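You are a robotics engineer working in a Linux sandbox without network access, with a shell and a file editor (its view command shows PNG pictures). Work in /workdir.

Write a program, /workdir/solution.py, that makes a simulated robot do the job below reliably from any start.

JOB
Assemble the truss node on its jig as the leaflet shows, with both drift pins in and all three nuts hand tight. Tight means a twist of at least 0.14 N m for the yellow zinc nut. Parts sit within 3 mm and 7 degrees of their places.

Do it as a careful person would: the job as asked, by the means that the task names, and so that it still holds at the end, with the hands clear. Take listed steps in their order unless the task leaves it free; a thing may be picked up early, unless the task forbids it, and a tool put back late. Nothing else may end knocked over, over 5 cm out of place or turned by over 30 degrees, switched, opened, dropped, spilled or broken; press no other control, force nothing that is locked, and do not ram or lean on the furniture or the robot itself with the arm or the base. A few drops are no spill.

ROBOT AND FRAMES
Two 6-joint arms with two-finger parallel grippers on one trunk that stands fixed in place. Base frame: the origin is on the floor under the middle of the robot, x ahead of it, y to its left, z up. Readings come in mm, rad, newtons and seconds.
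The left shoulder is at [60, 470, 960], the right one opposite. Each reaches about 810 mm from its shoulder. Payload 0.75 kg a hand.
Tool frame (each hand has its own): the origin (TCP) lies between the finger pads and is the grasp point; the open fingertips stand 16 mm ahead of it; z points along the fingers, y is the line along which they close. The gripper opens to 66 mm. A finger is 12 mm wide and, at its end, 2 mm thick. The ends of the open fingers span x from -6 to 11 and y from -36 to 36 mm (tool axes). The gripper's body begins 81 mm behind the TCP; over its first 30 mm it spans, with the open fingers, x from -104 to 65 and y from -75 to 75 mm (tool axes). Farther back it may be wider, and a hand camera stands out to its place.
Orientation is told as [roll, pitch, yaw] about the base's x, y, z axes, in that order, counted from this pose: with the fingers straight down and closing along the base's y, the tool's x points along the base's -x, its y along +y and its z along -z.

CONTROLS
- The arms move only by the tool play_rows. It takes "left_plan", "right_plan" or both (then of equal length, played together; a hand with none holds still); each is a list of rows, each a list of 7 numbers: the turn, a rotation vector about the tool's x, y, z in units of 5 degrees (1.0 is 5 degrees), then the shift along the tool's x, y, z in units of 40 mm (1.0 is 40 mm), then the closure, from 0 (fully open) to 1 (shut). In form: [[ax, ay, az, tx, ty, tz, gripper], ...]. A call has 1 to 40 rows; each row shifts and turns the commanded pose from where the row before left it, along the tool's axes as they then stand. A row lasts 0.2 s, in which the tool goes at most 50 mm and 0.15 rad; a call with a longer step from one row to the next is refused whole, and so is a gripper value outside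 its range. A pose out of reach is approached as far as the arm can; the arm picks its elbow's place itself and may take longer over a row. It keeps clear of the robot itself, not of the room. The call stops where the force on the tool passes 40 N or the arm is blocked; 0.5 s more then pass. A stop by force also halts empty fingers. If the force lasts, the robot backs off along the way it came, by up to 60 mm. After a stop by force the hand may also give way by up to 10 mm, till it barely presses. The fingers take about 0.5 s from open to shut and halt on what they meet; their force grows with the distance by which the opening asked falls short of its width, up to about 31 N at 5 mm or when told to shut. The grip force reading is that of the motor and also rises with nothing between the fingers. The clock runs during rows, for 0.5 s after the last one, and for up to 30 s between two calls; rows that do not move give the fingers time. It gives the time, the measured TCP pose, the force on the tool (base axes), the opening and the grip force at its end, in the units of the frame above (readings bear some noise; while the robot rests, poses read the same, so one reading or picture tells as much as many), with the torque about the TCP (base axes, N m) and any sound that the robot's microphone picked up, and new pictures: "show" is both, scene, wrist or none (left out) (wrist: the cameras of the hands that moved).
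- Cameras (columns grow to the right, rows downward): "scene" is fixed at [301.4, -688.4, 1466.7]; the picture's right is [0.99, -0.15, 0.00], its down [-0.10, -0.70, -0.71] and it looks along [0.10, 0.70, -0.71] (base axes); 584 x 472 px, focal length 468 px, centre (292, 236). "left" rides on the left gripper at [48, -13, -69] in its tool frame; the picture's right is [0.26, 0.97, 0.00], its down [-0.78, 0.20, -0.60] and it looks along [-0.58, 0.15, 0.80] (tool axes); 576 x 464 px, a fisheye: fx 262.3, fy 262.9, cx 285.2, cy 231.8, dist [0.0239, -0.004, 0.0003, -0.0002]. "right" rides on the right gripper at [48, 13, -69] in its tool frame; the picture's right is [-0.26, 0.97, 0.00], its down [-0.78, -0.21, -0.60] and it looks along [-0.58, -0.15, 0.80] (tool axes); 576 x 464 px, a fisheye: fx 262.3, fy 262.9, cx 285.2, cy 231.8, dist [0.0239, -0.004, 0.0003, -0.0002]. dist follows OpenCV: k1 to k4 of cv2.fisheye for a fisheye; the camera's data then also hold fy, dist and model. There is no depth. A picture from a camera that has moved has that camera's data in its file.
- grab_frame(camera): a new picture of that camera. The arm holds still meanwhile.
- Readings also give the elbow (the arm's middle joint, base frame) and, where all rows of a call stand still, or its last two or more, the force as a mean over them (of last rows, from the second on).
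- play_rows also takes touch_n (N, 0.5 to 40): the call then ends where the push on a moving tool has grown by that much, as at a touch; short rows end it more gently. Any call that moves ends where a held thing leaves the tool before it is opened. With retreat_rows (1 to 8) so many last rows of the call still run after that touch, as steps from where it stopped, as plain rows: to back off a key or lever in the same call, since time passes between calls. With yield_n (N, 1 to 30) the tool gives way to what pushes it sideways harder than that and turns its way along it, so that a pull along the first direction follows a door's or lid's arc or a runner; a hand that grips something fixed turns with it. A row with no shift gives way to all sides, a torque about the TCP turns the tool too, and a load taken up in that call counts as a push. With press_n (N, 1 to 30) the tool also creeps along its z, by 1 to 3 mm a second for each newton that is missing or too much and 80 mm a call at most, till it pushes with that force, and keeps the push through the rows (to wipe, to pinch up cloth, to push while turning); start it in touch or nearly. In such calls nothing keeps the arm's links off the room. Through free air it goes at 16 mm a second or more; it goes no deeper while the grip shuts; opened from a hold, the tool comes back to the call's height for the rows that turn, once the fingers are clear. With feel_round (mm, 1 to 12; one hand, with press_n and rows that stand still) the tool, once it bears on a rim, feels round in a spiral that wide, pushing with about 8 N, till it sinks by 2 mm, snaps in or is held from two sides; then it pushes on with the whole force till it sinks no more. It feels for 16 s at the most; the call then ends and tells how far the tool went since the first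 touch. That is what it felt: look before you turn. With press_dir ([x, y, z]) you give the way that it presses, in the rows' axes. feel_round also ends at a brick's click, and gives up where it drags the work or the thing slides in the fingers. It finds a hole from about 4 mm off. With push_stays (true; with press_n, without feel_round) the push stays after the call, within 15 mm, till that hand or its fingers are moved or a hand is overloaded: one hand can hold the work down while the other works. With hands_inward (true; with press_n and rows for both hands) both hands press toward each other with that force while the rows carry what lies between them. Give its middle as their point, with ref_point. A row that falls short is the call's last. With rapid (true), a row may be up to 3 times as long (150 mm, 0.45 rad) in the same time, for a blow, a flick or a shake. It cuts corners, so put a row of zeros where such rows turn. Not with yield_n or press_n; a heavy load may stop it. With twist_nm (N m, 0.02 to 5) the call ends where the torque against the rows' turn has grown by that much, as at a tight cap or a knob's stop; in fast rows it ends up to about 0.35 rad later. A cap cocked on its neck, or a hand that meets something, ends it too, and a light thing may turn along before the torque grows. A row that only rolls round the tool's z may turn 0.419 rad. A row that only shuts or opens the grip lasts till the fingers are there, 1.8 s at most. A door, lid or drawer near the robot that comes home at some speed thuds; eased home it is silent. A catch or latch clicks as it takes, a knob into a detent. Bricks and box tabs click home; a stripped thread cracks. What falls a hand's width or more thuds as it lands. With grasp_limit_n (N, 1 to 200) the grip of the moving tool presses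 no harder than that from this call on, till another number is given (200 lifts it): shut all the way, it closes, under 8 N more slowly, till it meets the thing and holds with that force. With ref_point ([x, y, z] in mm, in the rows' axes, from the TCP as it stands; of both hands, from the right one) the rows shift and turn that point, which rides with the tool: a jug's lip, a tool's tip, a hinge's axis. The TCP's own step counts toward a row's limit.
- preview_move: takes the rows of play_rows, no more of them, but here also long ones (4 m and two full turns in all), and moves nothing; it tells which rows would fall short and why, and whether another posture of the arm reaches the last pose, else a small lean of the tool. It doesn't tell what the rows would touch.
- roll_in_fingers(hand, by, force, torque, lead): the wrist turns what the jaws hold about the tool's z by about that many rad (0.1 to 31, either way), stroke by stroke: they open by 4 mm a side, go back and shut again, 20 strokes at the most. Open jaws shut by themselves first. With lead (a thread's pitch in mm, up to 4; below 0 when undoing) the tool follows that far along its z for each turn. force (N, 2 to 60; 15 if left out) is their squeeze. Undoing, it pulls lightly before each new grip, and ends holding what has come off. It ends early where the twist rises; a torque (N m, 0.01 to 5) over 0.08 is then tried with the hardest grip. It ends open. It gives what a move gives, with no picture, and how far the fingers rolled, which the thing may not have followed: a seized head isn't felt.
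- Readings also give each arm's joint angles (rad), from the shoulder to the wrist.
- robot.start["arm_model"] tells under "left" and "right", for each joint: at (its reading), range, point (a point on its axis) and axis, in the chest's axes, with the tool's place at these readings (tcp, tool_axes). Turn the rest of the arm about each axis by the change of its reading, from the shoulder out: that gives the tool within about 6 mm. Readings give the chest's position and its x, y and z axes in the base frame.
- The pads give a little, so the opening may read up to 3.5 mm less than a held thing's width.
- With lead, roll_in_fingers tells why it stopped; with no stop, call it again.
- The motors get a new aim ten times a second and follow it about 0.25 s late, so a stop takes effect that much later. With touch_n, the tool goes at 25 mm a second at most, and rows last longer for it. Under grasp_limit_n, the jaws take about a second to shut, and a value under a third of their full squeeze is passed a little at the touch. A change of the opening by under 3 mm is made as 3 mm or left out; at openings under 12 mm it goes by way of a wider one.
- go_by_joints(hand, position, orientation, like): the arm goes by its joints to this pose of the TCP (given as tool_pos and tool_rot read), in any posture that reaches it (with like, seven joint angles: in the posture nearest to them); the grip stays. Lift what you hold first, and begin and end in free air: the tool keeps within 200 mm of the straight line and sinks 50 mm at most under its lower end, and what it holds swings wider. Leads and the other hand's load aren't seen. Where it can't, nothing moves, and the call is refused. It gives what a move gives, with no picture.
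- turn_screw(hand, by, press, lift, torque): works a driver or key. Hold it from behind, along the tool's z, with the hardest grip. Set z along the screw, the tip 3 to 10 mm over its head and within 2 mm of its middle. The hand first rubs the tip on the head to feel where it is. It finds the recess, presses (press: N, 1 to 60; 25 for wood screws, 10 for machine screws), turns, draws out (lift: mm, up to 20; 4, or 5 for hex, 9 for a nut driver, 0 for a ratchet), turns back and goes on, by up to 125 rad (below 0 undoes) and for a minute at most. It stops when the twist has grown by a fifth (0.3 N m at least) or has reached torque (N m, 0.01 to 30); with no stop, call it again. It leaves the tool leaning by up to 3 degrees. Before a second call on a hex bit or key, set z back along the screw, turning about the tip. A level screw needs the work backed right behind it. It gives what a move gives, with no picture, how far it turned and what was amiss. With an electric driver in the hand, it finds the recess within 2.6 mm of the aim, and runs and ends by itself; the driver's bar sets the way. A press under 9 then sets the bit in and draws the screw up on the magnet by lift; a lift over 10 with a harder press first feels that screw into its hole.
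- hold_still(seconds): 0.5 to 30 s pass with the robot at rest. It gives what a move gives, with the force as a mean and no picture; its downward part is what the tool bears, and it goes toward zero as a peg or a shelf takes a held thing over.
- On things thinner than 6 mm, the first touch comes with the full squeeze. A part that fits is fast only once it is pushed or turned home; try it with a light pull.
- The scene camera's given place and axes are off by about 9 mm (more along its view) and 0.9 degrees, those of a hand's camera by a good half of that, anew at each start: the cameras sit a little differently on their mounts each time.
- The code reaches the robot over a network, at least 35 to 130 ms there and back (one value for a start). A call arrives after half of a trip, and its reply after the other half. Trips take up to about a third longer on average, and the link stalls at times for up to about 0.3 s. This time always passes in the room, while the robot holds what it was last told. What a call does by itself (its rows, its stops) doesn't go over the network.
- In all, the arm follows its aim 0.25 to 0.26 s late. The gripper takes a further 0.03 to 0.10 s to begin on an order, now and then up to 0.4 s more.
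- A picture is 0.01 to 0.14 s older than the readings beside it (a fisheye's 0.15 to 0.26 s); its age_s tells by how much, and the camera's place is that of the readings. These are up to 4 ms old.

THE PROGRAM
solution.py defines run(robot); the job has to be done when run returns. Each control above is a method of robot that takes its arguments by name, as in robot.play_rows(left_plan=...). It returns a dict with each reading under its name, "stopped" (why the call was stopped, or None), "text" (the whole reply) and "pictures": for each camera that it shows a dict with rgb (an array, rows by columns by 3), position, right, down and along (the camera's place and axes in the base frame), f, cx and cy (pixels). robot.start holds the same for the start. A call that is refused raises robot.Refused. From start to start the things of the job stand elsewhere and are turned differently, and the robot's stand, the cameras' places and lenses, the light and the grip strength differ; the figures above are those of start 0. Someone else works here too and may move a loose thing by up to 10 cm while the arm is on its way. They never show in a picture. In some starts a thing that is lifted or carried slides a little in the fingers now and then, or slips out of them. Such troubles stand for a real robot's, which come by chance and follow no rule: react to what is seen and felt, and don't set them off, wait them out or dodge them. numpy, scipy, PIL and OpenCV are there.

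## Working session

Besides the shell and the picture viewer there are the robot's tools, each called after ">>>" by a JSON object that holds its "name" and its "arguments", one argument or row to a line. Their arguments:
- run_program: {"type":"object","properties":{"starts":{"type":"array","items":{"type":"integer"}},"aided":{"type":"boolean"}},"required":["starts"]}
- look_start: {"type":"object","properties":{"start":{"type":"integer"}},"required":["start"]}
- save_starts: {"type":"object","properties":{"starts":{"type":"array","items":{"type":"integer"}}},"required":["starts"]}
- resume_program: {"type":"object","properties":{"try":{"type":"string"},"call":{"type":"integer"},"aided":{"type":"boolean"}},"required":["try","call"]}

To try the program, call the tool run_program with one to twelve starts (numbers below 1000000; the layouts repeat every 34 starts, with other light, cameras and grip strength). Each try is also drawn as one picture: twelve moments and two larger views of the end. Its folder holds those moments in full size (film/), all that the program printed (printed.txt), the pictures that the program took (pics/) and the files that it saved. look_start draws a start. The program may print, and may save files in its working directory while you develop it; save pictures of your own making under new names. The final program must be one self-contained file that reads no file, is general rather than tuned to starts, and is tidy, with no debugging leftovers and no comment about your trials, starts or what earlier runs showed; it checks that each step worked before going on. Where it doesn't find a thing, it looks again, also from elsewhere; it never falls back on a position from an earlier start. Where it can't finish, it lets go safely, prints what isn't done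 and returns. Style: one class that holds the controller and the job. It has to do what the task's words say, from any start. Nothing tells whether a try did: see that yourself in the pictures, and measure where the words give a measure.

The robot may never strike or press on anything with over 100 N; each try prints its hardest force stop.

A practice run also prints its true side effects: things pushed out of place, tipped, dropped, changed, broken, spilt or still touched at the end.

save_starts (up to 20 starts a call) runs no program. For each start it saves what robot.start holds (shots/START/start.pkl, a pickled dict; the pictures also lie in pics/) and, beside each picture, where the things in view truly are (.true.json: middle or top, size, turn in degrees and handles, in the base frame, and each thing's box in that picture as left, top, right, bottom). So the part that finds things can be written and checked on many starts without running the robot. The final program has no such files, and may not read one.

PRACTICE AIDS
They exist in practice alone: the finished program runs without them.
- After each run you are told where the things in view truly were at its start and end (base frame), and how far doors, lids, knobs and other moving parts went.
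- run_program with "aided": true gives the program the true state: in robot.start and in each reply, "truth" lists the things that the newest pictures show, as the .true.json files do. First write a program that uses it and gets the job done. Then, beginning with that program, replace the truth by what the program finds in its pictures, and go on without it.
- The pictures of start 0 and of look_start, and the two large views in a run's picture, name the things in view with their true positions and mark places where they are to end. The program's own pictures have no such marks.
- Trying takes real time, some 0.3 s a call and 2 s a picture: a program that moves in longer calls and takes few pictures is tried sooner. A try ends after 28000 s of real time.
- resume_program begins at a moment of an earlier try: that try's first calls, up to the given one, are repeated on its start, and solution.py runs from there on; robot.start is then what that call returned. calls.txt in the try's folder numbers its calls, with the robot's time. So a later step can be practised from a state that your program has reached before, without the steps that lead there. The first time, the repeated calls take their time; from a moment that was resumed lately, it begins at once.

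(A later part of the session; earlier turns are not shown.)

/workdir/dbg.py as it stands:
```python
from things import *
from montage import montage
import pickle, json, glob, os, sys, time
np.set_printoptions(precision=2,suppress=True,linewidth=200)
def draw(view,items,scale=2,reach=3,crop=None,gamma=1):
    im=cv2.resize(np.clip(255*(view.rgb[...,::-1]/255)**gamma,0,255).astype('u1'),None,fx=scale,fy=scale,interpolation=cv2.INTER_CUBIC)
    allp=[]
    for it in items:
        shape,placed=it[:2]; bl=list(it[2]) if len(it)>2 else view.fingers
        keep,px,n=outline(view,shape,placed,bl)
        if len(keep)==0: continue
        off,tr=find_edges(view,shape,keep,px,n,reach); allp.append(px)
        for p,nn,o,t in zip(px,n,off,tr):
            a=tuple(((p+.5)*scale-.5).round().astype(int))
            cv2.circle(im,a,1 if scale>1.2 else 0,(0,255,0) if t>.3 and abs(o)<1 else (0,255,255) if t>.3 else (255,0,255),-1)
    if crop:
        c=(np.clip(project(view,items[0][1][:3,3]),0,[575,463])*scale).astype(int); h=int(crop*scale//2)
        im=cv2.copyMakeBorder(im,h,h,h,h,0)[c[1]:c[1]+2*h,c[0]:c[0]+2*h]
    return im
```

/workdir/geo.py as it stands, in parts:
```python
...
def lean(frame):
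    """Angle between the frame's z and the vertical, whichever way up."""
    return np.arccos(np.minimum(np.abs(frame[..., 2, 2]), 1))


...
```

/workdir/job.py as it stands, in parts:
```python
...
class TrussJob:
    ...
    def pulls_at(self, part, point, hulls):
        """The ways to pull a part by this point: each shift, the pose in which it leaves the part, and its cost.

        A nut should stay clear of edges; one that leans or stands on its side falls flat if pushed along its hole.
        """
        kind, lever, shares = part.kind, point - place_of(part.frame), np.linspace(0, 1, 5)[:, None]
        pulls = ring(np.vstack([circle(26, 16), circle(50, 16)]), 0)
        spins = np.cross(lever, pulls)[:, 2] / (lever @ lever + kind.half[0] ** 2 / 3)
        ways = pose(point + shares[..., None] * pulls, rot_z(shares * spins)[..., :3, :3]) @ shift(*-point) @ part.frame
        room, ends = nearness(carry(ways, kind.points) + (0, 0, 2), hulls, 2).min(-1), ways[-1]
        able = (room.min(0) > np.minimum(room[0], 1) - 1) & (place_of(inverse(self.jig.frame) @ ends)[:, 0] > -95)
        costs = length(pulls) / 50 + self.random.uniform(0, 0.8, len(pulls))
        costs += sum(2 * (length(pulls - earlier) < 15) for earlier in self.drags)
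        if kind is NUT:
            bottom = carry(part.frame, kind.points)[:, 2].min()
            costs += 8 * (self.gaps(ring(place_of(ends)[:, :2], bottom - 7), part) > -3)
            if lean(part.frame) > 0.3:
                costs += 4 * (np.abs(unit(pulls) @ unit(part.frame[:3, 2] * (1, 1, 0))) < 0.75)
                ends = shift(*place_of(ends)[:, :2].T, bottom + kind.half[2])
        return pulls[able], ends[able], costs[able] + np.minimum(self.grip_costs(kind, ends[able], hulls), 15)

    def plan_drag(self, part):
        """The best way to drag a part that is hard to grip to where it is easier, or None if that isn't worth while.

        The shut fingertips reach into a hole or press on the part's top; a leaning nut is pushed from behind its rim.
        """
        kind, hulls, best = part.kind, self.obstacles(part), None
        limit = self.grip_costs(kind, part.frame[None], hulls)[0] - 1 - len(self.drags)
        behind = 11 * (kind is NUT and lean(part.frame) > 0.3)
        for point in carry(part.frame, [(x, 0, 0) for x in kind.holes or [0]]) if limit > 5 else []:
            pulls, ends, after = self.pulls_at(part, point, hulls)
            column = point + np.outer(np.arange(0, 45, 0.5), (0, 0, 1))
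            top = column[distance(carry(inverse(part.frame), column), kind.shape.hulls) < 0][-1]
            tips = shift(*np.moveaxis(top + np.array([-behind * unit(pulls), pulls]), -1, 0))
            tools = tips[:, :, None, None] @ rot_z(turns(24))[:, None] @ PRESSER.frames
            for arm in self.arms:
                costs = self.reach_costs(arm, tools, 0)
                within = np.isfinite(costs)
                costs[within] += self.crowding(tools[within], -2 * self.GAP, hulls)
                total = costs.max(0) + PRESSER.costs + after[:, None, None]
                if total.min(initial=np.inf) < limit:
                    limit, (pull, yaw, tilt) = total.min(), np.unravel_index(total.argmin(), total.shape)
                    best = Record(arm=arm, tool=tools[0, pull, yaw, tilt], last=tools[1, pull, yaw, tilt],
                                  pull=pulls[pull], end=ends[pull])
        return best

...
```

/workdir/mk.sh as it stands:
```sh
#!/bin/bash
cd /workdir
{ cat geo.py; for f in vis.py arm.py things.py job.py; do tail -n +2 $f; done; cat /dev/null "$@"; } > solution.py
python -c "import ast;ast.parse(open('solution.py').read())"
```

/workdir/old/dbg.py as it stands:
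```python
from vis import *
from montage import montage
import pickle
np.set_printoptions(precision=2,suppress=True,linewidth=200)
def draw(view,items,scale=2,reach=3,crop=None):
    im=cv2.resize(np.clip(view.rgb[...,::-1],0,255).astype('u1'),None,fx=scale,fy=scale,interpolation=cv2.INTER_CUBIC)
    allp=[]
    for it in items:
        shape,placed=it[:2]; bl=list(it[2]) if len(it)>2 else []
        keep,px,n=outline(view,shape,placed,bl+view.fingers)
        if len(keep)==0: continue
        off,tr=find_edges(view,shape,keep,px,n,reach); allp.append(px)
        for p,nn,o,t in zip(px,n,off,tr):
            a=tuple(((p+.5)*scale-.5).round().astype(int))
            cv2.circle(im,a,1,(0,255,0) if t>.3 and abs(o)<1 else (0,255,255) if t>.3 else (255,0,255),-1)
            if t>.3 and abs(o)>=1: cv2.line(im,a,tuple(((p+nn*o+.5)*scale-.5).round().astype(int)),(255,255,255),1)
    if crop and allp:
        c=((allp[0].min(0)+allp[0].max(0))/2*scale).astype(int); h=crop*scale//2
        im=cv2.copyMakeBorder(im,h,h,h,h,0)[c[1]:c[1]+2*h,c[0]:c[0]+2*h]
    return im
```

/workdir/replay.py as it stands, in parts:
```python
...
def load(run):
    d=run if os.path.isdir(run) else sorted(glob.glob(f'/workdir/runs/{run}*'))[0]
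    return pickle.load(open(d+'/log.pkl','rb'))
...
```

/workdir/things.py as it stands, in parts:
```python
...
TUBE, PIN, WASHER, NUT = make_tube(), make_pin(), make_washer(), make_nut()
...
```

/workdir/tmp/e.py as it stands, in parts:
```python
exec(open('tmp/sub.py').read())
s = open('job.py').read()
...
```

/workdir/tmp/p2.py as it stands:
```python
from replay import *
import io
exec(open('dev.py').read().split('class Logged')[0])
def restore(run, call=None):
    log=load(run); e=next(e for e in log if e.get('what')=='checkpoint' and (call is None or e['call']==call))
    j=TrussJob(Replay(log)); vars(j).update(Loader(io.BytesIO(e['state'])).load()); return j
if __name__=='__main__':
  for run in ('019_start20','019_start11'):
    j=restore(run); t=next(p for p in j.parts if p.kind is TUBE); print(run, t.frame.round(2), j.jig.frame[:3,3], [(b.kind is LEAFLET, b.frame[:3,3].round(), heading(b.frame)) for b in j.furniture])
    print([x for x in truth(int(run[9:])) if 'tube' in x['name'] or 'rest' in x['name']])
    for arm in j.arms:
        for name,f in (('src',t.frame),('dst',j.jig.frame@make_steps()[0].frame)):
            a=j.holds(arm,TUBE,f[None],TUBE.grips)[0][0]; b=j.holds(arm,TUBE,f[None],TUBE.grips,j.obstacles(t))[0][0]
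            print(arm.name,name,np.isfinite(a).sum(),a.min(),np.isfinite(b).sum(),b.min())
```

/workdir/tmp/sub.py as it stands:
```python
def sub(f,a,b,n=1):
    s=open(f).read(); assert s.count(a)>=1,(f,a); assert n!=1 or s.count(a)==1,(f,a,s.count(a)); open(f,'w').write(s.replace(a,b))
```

```bash
cd /workdir && cat tmp/d1.py | head -30; python - <<'E'
import sys; sys.path.append('tmp')
from replay import *
for run in ['037_start198','036_start130']:
    log=load(run); n=-1
    print(run)
    for e in log:
        if e['name']!='note': n+=1; continue
        if e['what']=='drag' and run[:3]=='036': print('  ',n,'drag',e['arm'],e.get('pull'),e['toolz'],e['took'])
        if e['what']=='plan' and e['kind']=='nut': print('  ',n,'plan',e['held'],e['arm'],'%.1f'%e['cost'],e['step'],e['tool'][:3,2].round(2))
        if e['what']=='checkpoint' and 'nut' in e['label']: print(n,e['label'],e['call'])
E
```

```text
import sys; sys.path.append('tmp')
from p2 import *
def rest(run,call):
    j=restore(run,call)
    for a in j.arms: a.mishaps=[]
    j.drags=[]
    return j
if __name__=='__main__':
  for run,call in (('028_start63',34),('028_start65',None),('028_start62',488)):
    if call is None: call=[e['call'] for e in load(run) if e.get('what')=='checkpoint'][2]
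    j=rest(run,call)
    for p in j.parts:
        if p.kind is NUT and not p.step:
            t=time.time(); c=j.grip_costs(NUT,p.frame[None],j.obstacles(p))[0]; d=j.plan_drag(p)
            print(run,call,place_of(inverse(j.jig.frame)@p.frame),'grip %.1f'%c,'drag %.1f'%d.cost,d.arm.name,place_of(d.pull),d.tool[:3,2],'%.1fs'%(time.time()-t))
037_start198
334 middle nut 334
   334 plan False right 1.6 middle nut [ 0.39  0.17 -0.91]
   334 plan False right 0.8 middle nut [ 0.17 -0.04 -0.98]
   334 plan False left inf middle nut [-0.67  0.74  0.06]
   334 plan False right 0.8 middle nut [ 0.17 -0.04 -0.98]
   337 plan False right 1.2 middle nut [ 0.17 -0.05 -0.98]
   347 plan True right 0.2 middle nut [0. 0. 1.]
365 middle nut 365
422 left nut 422
   422 plan False right 1.5 left nut [ 0.39  0.17 -0.91]
   422 plan False left inf left nut [-0.67  0.74  0.06]
   422 plan False right 1.5 left nut [ 0.39  0.17 -0.91]
   425 plan False right 1.7 left nut [ 0.39  0.15 -0.91]
   437 plan True right 0.2 left nut [-0. -0.  1.]
451 left nut 451
508 right nut 508
521 right nut 521
538 right nut 538
555 right nut 555
572 right nut 572
591 right nut 591
608 right nut 608
   614 plan False left 13.7 None [ 0.58 -0.05 -0.81]
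   619 plan False left 16.0 None [ 0.55 -0.03 -0.84]
   625 plan True left 3.5 None [-0. -0.  1.]
634 right nut 634
   634 plan False right 0.7 right nut [-0. -0. -1.]
   639 plan False right 0.8 right nut [ 0.03 -0.02 -1.  ]
   645 plan True right 0.2 right nut [0. 0. 1.]
661 right nut 661
036_start130
314 middle nut 314
   314 plan False right 1.6 middle nut [ 0.37  0.2  -0.91]
   314 plan False right 0.8 middle nut [ 0.13  0.11 -0.98]
   314 plan False right 3.1 middle nut [ 0.32 -0.36 -0.88]
   314 plan False right 0.8 middle nut [ 0.13  0.11 -0.98]
   317 plan False right 0.9 middle nut [ 0.14  0.11 -0.98]
   327 plan True right 0.2 middle nut [0. 0. 1.]
343 middle nut 343
405 left nut 405
   405 plan False right 1.5 left nut [ 0.37  0.2  -0.91]
   405 plan False right 3.1 left nut [ 0.32 -0.36 -0.88]
   405 plan False right 1.5 left nut [ 0.37  0.2  -0.91]
   408 plan False right 1.9 left nut [ 0.4   0.15 -0.91]
   414 plan True right 0.2 left nut [-0.  0.  1.]
432 left nut 432
491 right nut 491
   491 plan False right 3.1 right nut [ 0.32 -0.36 -0.88]
   494 plan False right inf right nut [ 0.61 -0.79  0.01]
495 right nut 495
   495 drag right [-24. -10.   0.] [ 0.  0. -1.] 1.9
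504 right nut 504
   510 plan False right 0.8 right nut [ 0.  0. -1.]
   513 plan False right 0.8 right nut [-0.  0. -1.]
   519 plan True right 0.2 right nut [ 0. -0.  1.]
533 right nut 533
```

```bash
cd /workdir && cat things.py
```

```text
from arm import *


# ---------------------------------------------------------------- the jig; its origin is under the chord's middle

TABLE = 740.0
PLATE_TOP, GUSSET_TOP, CHORD_TOP, STUD_TOP = 12.0, 36.0, 52.0, 58.5
TUBE_LINE, LEFT_LINE, RIGHT_LINE = rot_z(0.0), rot_z(45 * DEGREE), rot_z(-45 * DEGREE)
STUDS = [TUBE_LINE @ shift(75), LEFT_LINE @ shift(95), RIGHT_LINE @ shift(95)]
SOCKETS = [LEFT_LINE @ shift(225), RIGHT_LINE @ shift(195)]
PITCH = 1.75  # of the studs' thread
LEAD, FLAT = PITCH / (2 * np.pi), np.pi / 3  # how far a nut sinks in one rad; the angle from one flat to the next
THREAD = 10.0  # how far over its seat a nut catches the thread


def make_jig():
    plate = oblong(-29.6, 224.6, -195, 195)
    pieces = [
        solid([ring(plate, 0), ring(plate, PLATE_TOP - 0.8), ring(plate - 0.8 * np.sign(plate), PLATE_TOP)], BLUE, 5),
        moved(prism(oblong(PLATE_TOP, CHORD_TOP, -24.9, 24.9, 1.7), -180, 180, RED, step=5),
              pose((0, 0, 0), [[0, 1, 0], [0, 0, 1], [1, 0, 0]])),
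        prism([(24, -115), (59.7, -115), (101.7, -73), (101.7, 73), (59.7, 115), (24, 115)], 27.7, GUSSET_TOP, RED),
        block(188.3, 205.3, -25.5, 25.5, PLATE_TOP, 22, BLUE, creases=True),
        block(188.3, 205.3, 19.1, 25.5, 22, 40, BLUE, creases=True),
        block(188.3, 205.3, -25.5, -19.1, 22, 40, BLUE, creases=True)]
    stud = solid([ring(circle(radius, 16), z) for radius, z in ((5.95, GUSSET_TOP), (5.95, 55.5), (5.1, STUD_TOP))],
                 GREY, step=2.5, creases=True)
    pieces += [moved(stud, frame) for frame in STUDS]
    for x, y, _ in place_of(np.array(SOCKETS)):
        pieces += [block(x - 18.8, x + 18.8, y - 18.8, y + 18.8, PLATE_TOP, GUSSET_TOP, BLUE, creases=True),
                   bore(6.75, PLATE_TOP, GUSSET_TOP, BLUE, (x, y))]
    return join(*pieces)


def jig_probe(shape):
    spots = grid(np.arange(-20, 220, 17), np.arange(-187, 190, 22))
    red = distance(ring(spots, 32), shape.hulls[1:3]) < -4
    blue = distance(ring(spots, 32), shape.hulls[1:3]) > 15
    around = thinned(block(-45, 240, -210, 210, 0, 1, step=10).points, 25)
    return make_probe(np.vstack([ring(spots[red], GUSSET_TOP), ring(spots[blue], PLATE_TOP)]),
                      np.repeat([RED, BLUE], [red.sum(), blue.sum()]), around, BLUE)


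JIG = Record(shape=make_jig())
JIG.probe = jig_probe(JIG.shape)
JIG_COLOUR = np.array([4.62, 4.73, 4.82])  # the mean of the logarithms of its blue and its red in white light

# The leaflet leans back from its front edge, where its origin is.
LEAFLET = Record(
    shape=solid([ring(oblong(0, 195, -212, 212), 0), ring(oblong(132, 140, -212, 212), 268)], GREY, 20),
    probe=make_probe(
        [(z / 2, y, z) for z in (5, 20, 60, 130, 200) for y in np.linspace(-204, 204, 9)], GREY,
        [(-10, y, 0) for y in np.linspace(-200, 200, 12)] + [(z / 2, y, z) for y in (-225, 225) for z in (3, 20, 60)],
        GREY),
    seats=[])


# ---------------------------------------------------------------- the parts; z is along a part's hole or a pin

def grip(at, tilt, depth=TIP[2], offset=TIP[0]):
    """The tool's pose when it closes along y on the point at, which lies this far along the fingers."""
    return shift(*at) @ rot_y(tilt) @ DOWN @ shift(-offset, 0, -depth)


def flat_grips(width, bottom, limit, edge=0.0, cost=0.0, base=np.eye(4)):
    """Grips on a flat part with the fingertips' lower corner at the height bottom: pose, width and cost of each.

    In a tilted grip that corner comes nearer to the part's middle by edge.
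    """
    grips = []
    for tilt in np.arange(-limit, limit + 1, 5) * DEGREE:
        toward = np.clip(tilt / (10 * DEGREE), -1, 1) * edge
        height = bottom + 5 * np.abs(np.sin(tilt)) - toward * np.sin(tilt)
        grips.append((base @ grip((0, 0, height), tilt, offset=TIP[0] - toward), width, cost + (tilt / 0.5) ** 2))
    return grips


def make_grips(grips):
    frames, widths, costs = (np.array(column) for column in zip(*grips))
    return Record(frames=frames, widths=widths, costs=costs)


def make_kind(name, count, paint, shape, holes, mass, twins, variants, stances, grips):
    """A kind of part.

    holes: their places along x. twins: turns that leave the part as it was. variants: turns that its paint alone
    hardly shows. stances: ways it may lie, each with the lowest and highest its middle may be over the table.
    """
    corners = np.vstack([hull.corners for hull in shape.hulls])
    half, random = corners.max(0), np.random.default_rng(0)
    cloud = random.uniform(-half - 7, half + 7, (20000, 3))
    outside = distance(cloud, shape.hulls)
    level = np.abs(cloud[:, 2]) < (2 if holes else np.inf)
    metal = level & (outside < -0.7) & np.all([length(cloud[:, :2] - (x, 0)) > 6.8 for x in holes], axis=0)
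    probe = make_probe(cloud[metal][:60], paint, cloud[level & (outside > 3) & (outside < 7)][:60], paint)
    end = (half[0] - 20, 0, 0) if half[0] > 20 else (0, 0, max(0.6 * half[2], 15))
    return Record(name=name, count=count, paint=paint, shape=shape, mass=mass, twins=twins, variants=variants,
                  holes=holes, stances=stances, grips=make_grips(grips), half=half, ends=np.outer((1, -1), end),
                  probe=probe, area=4 * np.sort(half)[1:].prod(), points=thinned(np.vstack([corners, shape.points]), 5))


def either_way_up(frames):
    return np.concatenate([frames, rot_x(np.pi) @ frames])


def make_tube():
    tab = prism([(-80, -17), (-77, -19.9), (-3, -19.9), (-3, 19.9), (-77, 19.9), (-80, 17)], -3.9, 3.9, RED,
                creases=True)
    pipe = moved(prism(circle(16.85, 40), -20, 80, RED, creases=True), rot_y(np.pi / 2))
    grips = [(shift(12 + 6 * abs(tilt)) @ rot_x(roll) @ rot_z(flip) @ grip((0, 0, 0), tilt, depth, 2.5), 33.7,
              (tilt / 0.6) ** 2 + roll ** 2 + 1.5 * (depth > 6))
             for roll in np.arange(-60, 61, 10) * DEGREE for tilt in np.arange(-40, 41, 10) * DEGREE
             for flip in (0, np.pi) for depth in (6, 11)]
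    variants = (rot_z(turns(2))[:, None] @ rot_x(np.array([0, -35, 35]) * DEGREE)).reshape(-1, 4, 4)
    return make_kind('tube strut', 1, RED, join(tab, pipe, bore(6.75, -3.9, 3.9, RED, (-60, 0))), [-60], 0.42,
                     rot_x(turns(2)), variants, [(rot_x(roll * DEGREE), 15, 50) for roll in (-38, 0, 38)], grips)


def make_brace(name, paint, half, mass):
    holes = [20 - half, half - 20]
    shape = join(prism(oblong(0.2 - half, half - 0.2, -19.8, 19.8, 3), -3.95, 3.95, paint),
                 *(bore(6.85, -3.95, 3.95, paint, (x, 0)) for x in holes))
    return make_kind(name, 1, paint, shape, holes, mass, either_way_up(rot_z(turns(2))), rot_z(turns(1)),
                     [(np.eye(4), 3, 58)], flat_grips(40, -6.0, 45) + flat_grips(40, -3.2, 45, cost=0.3))


def make_pin():
    shape = solid([ring(circle(radius, 16), z) for radius, z in ((3.9, -42.5), (6.3, -27.5), (6.3, 27.5), (3.9, 42.5))],
                  DARK, step=2)
    end_on = 35 * DEGREE  # at this tilt the hand's camera looks along the pin
    grips = [(grip((0, 0, station), tilt, depth, 2.5), 12.6,
              (tilt + 0.4) ** 2 + 2 * ramp(abs(tilt - end_on), 0.7, 0.2) + (depth > 7) * 0.3 + abs(station - 14) / 100)
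             for station in (4, 14, 22) for depth in (7, 13) for tilt in np.arange(-70, 71, 10) * DEGREE]
    return make_kind('drift pin', 2, DARK, shape, [], 0.07, rot_z(turns(24)), rot_z(turns(1)),
                     [(np.eye(4), 52, 55), (rot_y(np.pi / 2), 5, 58)], grips)


def make_washer():
    shape = join(prism(circle(14.05), -1.5, 1.5, GREY, creases=True), bore(6.4, -1.5, 1.5, GREY))
    return make_kind('washer', 3, GREY, shape, [0], 0.01, either_way_up(rot_z(turns(24))), rot_z(turns(1)),
                     [(np.eye(4), 1, 55)], flat_grips(28, -2.8, 30, 2.5) + flat_grips(28, -1.4, 30, 2.5, 0.5))


def make_nut():
    shape = join(prism(circle(10.95, 6), -4.9, 4.9, ZINC, step=2, creases=True), bore(5.9, -4.9, 4.9, ZINC))
    grips = flat_grips(19, -3.0, 35, 1.5) + flat_grips(21.9, -3.0, 55, 1.5, 3.0, rot_z(np.pi / 6))
    grips += flat_grips(19, -3.0, 20, 0, 0.7, shift(3.5)) + flat_grips(19, -3.0, 20, 0, 0.7, shift(-3.5))
    return make_kind('nut', 3, ZINC, shape, [0], 0.015, either_way_up(rot_z(turns(6))), rot_z(turns(18)[:3]),
                     [(np.eye(4), 4, 20), (np.eye(4), 20, 64), (rot_x(np.pi / 2), 8, 25)], grips)


TUBE, PIN, WASHER, NUT = make_tube(), make_pin(), make_washer(), make_nut()
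LONG_BRACE, SHORT_BRACE = make_brace('long brace', GREY, 85, 0.41), make_brace('short brace', YELLOW, 70, 0.33)
KINDS = [LONG_BRACE, SHORT_BRACE, WASHER, TUBE, PIN, NUT]
SPANNER = make_grips(flat_grips(19, -1.8, 35, 1.5))  # grips on a nut that is on its stud
PRESSER = make_grips(flat_grips(0, 0, 60, 5))  # the shut fingertips on a part's top

# The wooden stands hardly show on the wooden table; they are placed by the parts on their seats.
HOLDER = Record(shape=join(block(-110.5, 114.5, -85, 85, 0, 10), block(54, 114.5, -85, 85, 10, 40),
                           block(-3, 3, -80, 80, 10, 18)),
                seats=[(WASHER, (0, y, 19.5)) for y in (-58, 0, 58)] + [(PIN, (85, y, 52.5)) for y in (-40, 40)])
REST = Record(shape=join(block(-125, 125, -100, 100, 0, 8), block(-122, 41, 40, 50, 8, 21),
                         block(-122, 41, -50, -40, 8, 21), block(53, 122, -45, -35, 8, 21)),
              seats=[(LONG_BRACE, (-85, 0, 25)), (SHORT_BRACE, (0, 0, 25))])


def make_steps():
    """The leaflet's steps: each part's place on the jig, the stud or socket it meets, and how far down it slides.

    frames: poses in which it may be brought there, at these costs; a brace that leans a little drops flat.
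    turn: how far it is turned to catch the thread. shows: whether it stands out from what it lies on.
    """
    def step(name, kind, line, along, height, axis, entry):
        frame, rolls = line @ shift(along, 0, height), np.array([0, -4, 4, -8, 8] if 'brace' in name else [0])
        return Record(name=name, kind=kind, frame=frame, axis=axis @ shift(z=55), entry=entry, misses=0, tries=0,
                      frames=frame @ (kind.variants if kind is NUT else rot_x(rolls * DEGREE)),
                      costs=np.abs(rolls)[:, None] * 0.45, turn=40 * DEGREE * (kind is NUT),
                      shows=name != 'left washer')

    steps = [step('tube strut', TUBE, TUBE_LINE, 135, 40, STUDS[0], 22.5),
             step('long brace', LONG_BRACE, LEFT_LINE, 160, 40, STUDS[1], 22.5),
             step('short brace', SHORT_BRACE, RIGHT_LINE, 145, 40, STUDS[2], 22.5)]
    steps += [step(side + ' drift pin', PIN, socket, 0, 54.5, socket, 32)
              for side, socket in zip(('left', 'right'), SOCKETS)]
    for kind, height, entry in ((WASHER, 45.5, 14.5), (NUT, 52, 11.5)):
        steps += [step(f'{side} {kind.name}', kind, stud, 0, height, stud, entry)
                  for side, stud in zip(('middle', 'left', 'right'), STUDS)]
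    return steps


def make_spots(kind):
    """Where a part may be put down, on the chord or on the table before it: poses on the jig and their costs."""
    stances, headings, rows = [rot_y(np.pi / 2 * (kind is PIN))], turns(16), [(0, CHORD_TOP, 0)]
    if kind is TUBE:
        stances, headings = rot_x(np.array([0, -35, 35]) * DEGREE), np.array([-105, -90, -75, 75, 90, 105]) * DEGREE
        rows = [(-78, 0, 0)]
    elif kind is WASHER or kind is NUT:
        headings, rows = turns(12)[:2], rows + [(-68, 0, 0.5)]
    spots = [(shift(x, y, z + kind.half[1 if kind is PIN else 2]) @ rot_z(yaw) @ stance,
              cost + np.sin(yaw) ** 2 * (kind is PIN) + abs(stance[2, 1]))
             for x, z, cost in rows for y in np.arange(-150, 151, 20) for yaw in headings for stance in stances]
    return np.array([frame for frame, _ in spots]), np.array([cost for _, cost in spots])
```

```bash
cd /workdir && python - <<'E'
exec(open('tmp/sub.py').read())
sub('job.py', "behind = 11 * (kind is NUT and lean(part.frame) > 0.3)", "behind = 11 * (kind is NUT and 0.3 < lean(part.frame) < 1.2)")
sub('job.py', "one that leans or stands on its side falls flat if pushed along its hole.", "one that leans or stands on its side falls flat if moved along its hole.")
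E
cat res.sh; ./res.sh 037_start198 508
```

```text
#!/bin/bash
# res.sh RUN CALL [more files]: build a dev solution that restores that checkpoint
cd /workdir; echo "RESUME = ('$1', $2)" > tmp/resume.py; shift; shift; ./mk.sh dev.py tmp/resume.py "$@"
```

>>> {"name": "resume_program", "arguments": {
  "try": "037_start198",
  "call": 508
}}

```text
start 198: the program ran to its end; ended at 1354 s after 110 calls; force stops 0; side effects: none; picture: runs/038_start198/film.png
truly, at the start (base frame, mm): long flat brace middle [407.0, 247.0, 765.0], turned -90.0 degrees; short flat brace middle [492.0, 247.0, 765.0], turned -90.0 degrees; tube strut middle [513.0, 98.0, 757.0], turned 84.0 degrees; drift pin middle [618.0, -430.0, 792.0], turned -110.0 degrees; drift pin middle [591.0, -505.0, 792.0], turned -110.0 degrees; large washer middle [544.0, -385.0, 759.0], turned -110.0 degrees; large washer middle [524.0, -439.0, 759.0], turned -110.0 degrees; large washer middle [505.0, -494.0, 759.0], turned -110.0 degrees; yellow zinc nut middle [658.0, -172.0, 745.0], turned 51.0 degrees; yellow zinc nut middle [645.0, -287.0, 745.0], turned 14.0 degrees; yellow zinc nut middle [313.0, -206.0, 749.0], turned 74.0 degrees; brace rest middle [492.0, 247.0, 750.0], turned -90.0 degrees; fixings holder middle [527.0, -440.0, 760.0], turned -110.0 degrees
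truly, at the end (base frame, mm): long flat brace middle [474.0, -6.0, 780.0], turned -135.0 degrees; short flat brace middle [463.0, -222.0, 780.0], turned 135.0 degrees; tube strut middle [496.0, -120.0, 780.0], turned -91.0 degrees; drift pin middle [520.0, 40.0, 795.0], turned -12.0 degrees; drift pin middle [499.0, -257.0, 795.0], turned -72.0 degrees; large washer middle [435.0, -119.0, 785.0], turned -101.0 degrees; large washer middle [428.0, -53.0, 785.0], turned -112.0 degrees; large washer middle [428.0, -187.0, 785.0], turned -114.0 degrees; yellow zinc nut middle [427.0, -53.0, 792.0], turned 88.0 degrees; yellow zinc nut middle [435.0, -120.0, 792.0], turned 72.0 degrees; yellow zinc nut middle [427.0, -187.0, 792.0], turned -124.0 degrees; fixings holder middle [527.0, -440.0, 760.0], turned -110.0 degrees; brace rest middle [492.0, 247.0, 750.0], turned -90.0 degrees
dragged nut
twist 0.44
The truss node is assembled.
```

```bash
cd /workdir && cat geo.py
```

```text
"""Assembles the truss node on its jig: tube strut, braces, drift pins, washers and nuts, in that order.

The jig, the parts and the fingers are fitted to the edges in the cameras' pictures. The fits of the jig and the
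fingers calibrate the arms as the work goes on. Lengths are in mm, angles in rad; a pose is a 4 x 4 matrix.
"""
from itertools import combinations, compress
from types import SimpleNamespace as Record

import cv2
import numpy as np
from scipy.linalg import block_diag
from scipy.spatial.transform import Rotation

DEGREE = np.pi / 180


# ---------------------------------------------------------------- poses

def shift(x=0.0, y=0.0, z=0.0):
    at = np.stack(np.broadcast_arrays(x, y, z), -1)
    out = np.tile(np.eye(4), at.shape[:-1] + (1, 1))
    out[..., :3, 3] = at
    return out


def pose(at, axes):
    out = shift(*np.moveaxis(np.asarray(at, float), -1, 0))
    out[..., :3, :3] = axes
    return out


def turn_about(axis, angle):
    out, (i, j) = np.tile(np.eye(4), np.shape(angle) + (1, 1)), ((1, 2), (2, 0), (0, 1))[axis]
    out[..., i, i] = out[..., j, j] = np.cos(angle)
    out[..., j, i], out[..., i, j] = np.sin(angle), -np.sin(angle)
    return out


def rot_x(angle):
    return turn_about(0, angle)


def rot_y(angle):
    return turn_about(1, angle)


def rot_z(angle):
    return turn_about(2, angle)


def turns(count):
    """Equal steps round a full turn."""
    return np.arange(count) * 2 * np.pi / count


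def inverse(frame):
    back = np.swapaxes(frame[..., :3, :3], -1, -2)
    return pose(-(back @ frame[..., :3, 3:])[..., 0], back)


def carry(frame, points):
    """Rows of points, taken from the frame (or from each of a stack of frames) to its parent."""
    return np.asarray(points, float) @ np.swapaxes(frame[..., :3, :3], -1, -2) + frame[..., None, :3, 3]


def place_of(frame):
    return frame[..., :3, 3]


def from_twist(twist):
    """Pose from six numbers: a shift, then a rotation vector."""
    twist = np.array(twist, float)
    return pose(twist[..., :3], Rotation.from_rotvec(twist[..., 3:]).as_matrix())


def to_twist(frame):
    return np.concatenate([place_of(frame), Rotation.from_matrix(frame[..., :3, :3]).as_rotvec()], -1)


def adjoint(frame):
    """Takes a small twist from the frame's own axes to its parent's."""
    out = np.zeros((6, 6))
    out[:3, :3] = out[3:, 3:] = frame[:3, :3]
    out[:3, 3:] = np.cross(frame[:3, 3], frame[:3, :3].T).T
    return out


def spread(mm, degrees):
    """Covariance of a twist from standard deviations along and about the axes."""
    return np.diag(np.r_[np.ones(3) * mm, np.ones(3) * degrees * DEGREE] ** 2)


def length(vectors):
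    return np.linalg.norm(vectors, axis=-1)


def unit(vectors):
    return vectors / np.maximum(length(vectors), 1e-12)[..., None]


def wrap(angle, period=2 * np.pi):
    return (angle + period / 2) % period - period / 2


def ramp(value, low, high):
    """0 at low, 1 at high, straight in between."""
    return np.clip((value - low) / (high - low), 0, 1)


def heading(frame):
    return np.arctan2(frame[..., 1, 0], frame[..., 0, 0])


def lean(frame):
    """Angle between the frame's z and the vertical, whichever way up."""
    return np.arccos(np.minimum(np.abs(frame[..., 2, 2]), 1))


def unlikeness(frames, other):
    """About the angle by which each frame is turned from the other."""
    return length(frames[..., :3, :3] - other[:3, :3]).max(-1)


def levelled(frame):
    return shift(*place_of(frame)) @ rot_z(heading(frame))


def tipped(frame, turn):
    """The pose with its z laid level, and then turned about the vertical."""
    return shift(*place_of(frame)) @ rot_z(np.arctan2(frame[0, 2], -frame[1, 2]) + turn) @ rot_x(np.pi / 2)


def mirrored(frame, eye):
    """The other pose in which a flat thing has nearly the same outline from this eye."""
    sight = unit(eye - place_of(frame))
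    flip = np.eye(3) - 2 * np.outer(sight, sight)
    return pose(place_of(frame), flip @ frame[:3, :3] * (1, 1, -1))


# ---------------------------------------------------------------- shapes

BLUE, RED, YELLOW, ZINC, GREY, DARK, WOOD = range(7)


def grid(*axes):
    return np.stack(np.meshgrid(*axes), -1).reshape(-1, len(axes)).astype(float)


def ring(outline, z):
    return np.c_[np.asarray(outline, float), np.full(len(outline), float(z))]


def circle(radius, corners=32, centre=(0, 0)):
    return np.c_[np.cos(turns(corners)), np.sin(turns(corners))] * radius + centre


def oblong(x0, x1, y0, y1, bevel=0.0):
    if not bevel:
        return np.array([[x0, y0], [x1, y0], [x1, y1], [x0, y1]], float)
    return np.array([[x0 + bevel, y0], [x1 - bevel, y0], [x1, y0 + bevel], [x1, y1 - bevel],
                     [x1 - bevel, y1], [x0 + bevel, y1], [x0, y1 - bevel], [x0, y0 + bevel]], float)


def solid(rings, paint, step=3.0, creases=False):
    """Convex solid through stacked rings of corners, with points along its edges to look for."""
    corners = np.array(rings, float)
    ahead = np.roll(corners, -1, axis=1)
    middle = corners.mean((0, 1))
    sides = np.cross(ahead[1:] - corners[:-1], corners[1:] - ahead[:-1])
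    caps = np.cross(corners[[0, -1]] - middle, ahead[[0, -1]] - middle).sum(1)[:, None] + 0 * sides[:1]
    normals = unit(np.concatenate([caps[:1], sides, caps[1:]]))
    anchors = np.concatenate([corners[:1], corners[:-1], corners[-1:]])
    normals *= np.sign(((anchors - middle) * normals).sum(-1, keepdims=True))
    planes = np.concatenate([normals, -(normals * anchors).sum(-1, keepdims=True)], -1)
    start, end, face_a, face_b = (np.concatenate([a.reshape(-1, 3), b.reshape(-1, 3)]) for a, b in (
        (corners, corners[:-1]), (ahead, corners[1:]),
        (normals[:-1], normals[1:-1]), (normals[1:], np.roll(normals[1:-1], 1, axis=1))))
    counts = np.maximum(1, np.round(length(end - start) / step)).astype(int)
    edge = np.repeat(np.arange(len(counts)), counts)
    along = np.concatenate([(np.arange(n) + 0.5) / n for n in counts])[:, None]
    hull = Record(planes=np.vstack([planes[0, :1], planes[1:-1].reshape(-1, 4), planes[-1, :1]]),
                  corners=corners.reshape(-1, 3), paint=paint)
    return Record(points=start[edge] + (end - start)[edge] * along, tangent=unit(end - start)[edge],
                  face_a=face_a[edge], face_b=face_b[edge], paint=np.full(len(edge), paint),
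                  crease=((face_a * face_b).sum(1) < 0.8)[edge] & creases, hulls=[hull])


def prism(outline, z0, z1, paint, **options):
    return solid([ring(outline, z0), ring(outline, z1)], paint, **options)


def block(x0, x1, y0, y1, z0, z1, paint=WOOD, **options):
    return prism(oblong(x0, x1, y0, y1), z0, z1, paint, **options)


def bore(radius, z0, z1, paint, centre=(0, 0), corners=24):
    """The two rims of a hole along z."""
    rim = circle(1.0, corners)
    inward = np.tile(ring(-rim, 0), (2, 1))
    face = np.repeat([[0, 0, -1.0], [0, 0, 1.0]], corners, axis=0)
    return Record(points=np.vstack([ring(rim * radius + centre, z0), ring(rim * radius + centre, z1)]),
                  tangent=np.cross(face, inward), face_a=face, face_b=inward,
                  paint=np.full(2 * corners, paint), crease=np.ones(2 * corners, bool), hulls=[])


def join(*shapes):
    out = Record(hulls=[hull for shape in shapes for hull in shape.hulls])
    for name in ('points', 'tangent', 'face_a', 'face_b', 'paint', 'crease'):
        setattr(out, name, np.concatenate([getattr(shape, name) for shape in shapes]))
    return out


def moved_hulls(hulls, frame):
    back = inverse(frame)
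    return [Record(planes=hull.planes @ back, corners=carry(frame, hull.corners), paint=hull.paint) for hull in hulls]


def moved(shape, frame):
    turn = frame[:3, :3].T
    return Record(points=carry(frame, shape.points), tangent=shape.tangent @ turn, face_a=shape.face_a @ turn,
                  face_b=shape.face_b @ turn, paint=shape.paint, crease=shape.crease,
                  hulls=moved_hulls(shape.hulls, frame))


def distance(points, hulls):
    """About how far each point lies outside the hulls; below zero inside."""
    return np.min([(points @ hull.planes[:, :3].T + hull.planes[:, 3]).max(-1) for hull in hulls], 0)


def nearness(points, hulls, far):
    """Like distance, but quick for many points: those further off than far are all given as far."""
    flat = points.reshape(-1, 3).astype(np.float32)
    out, low, high = np.full(len(flat), far, float), flat.min(0, initial=1e9), flat.max(0, initial=-1e9)
    for hull in hulls:
        box_low, box_high = hull.corners.min(0) - far, hull.corners.max(0) + far
        if (box_low < high).all() and (box_high > low).all():
            near = np.flatnonzero(flat[:, 2] < box_high[2])
            near = near[((flat[near] > box_low) & (flat[near] < box_high)).all(1)]
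            out[near] = np.minimum(out[near], distance(flat[near], [hull]))
    return out.reshape(points.shape[:-1])


def hidden(eye, points, hulls, margin=0.0):
    """Which points lie behind one of the hulls, grown by the margin, as seen from the eye."""
    out = np.zeros(len(points), bool)
    for hull in hulls:
        height = hull.planes[:, :3] @ eye + hull.planes[:, 3] - margin
        slope = (points - eye) @ hull.planes[:, :3].T
        cut = -height / np.where(np.abs(slope) < 1e-9, 1e-9, slope)
        enter = np.maximum(np.where(slope < 0, cut, 0).max(1), 0)
        out |= enter < np.minimum(np.where(slope < 0, np.inf, cut).min(1), 1)
    return out


def thinned(points, gap):
    """One of the points from each cell of a grid."""
    return points[np.unique(np.floor(points / gap), axis=0, return_index=True)[1]]
```

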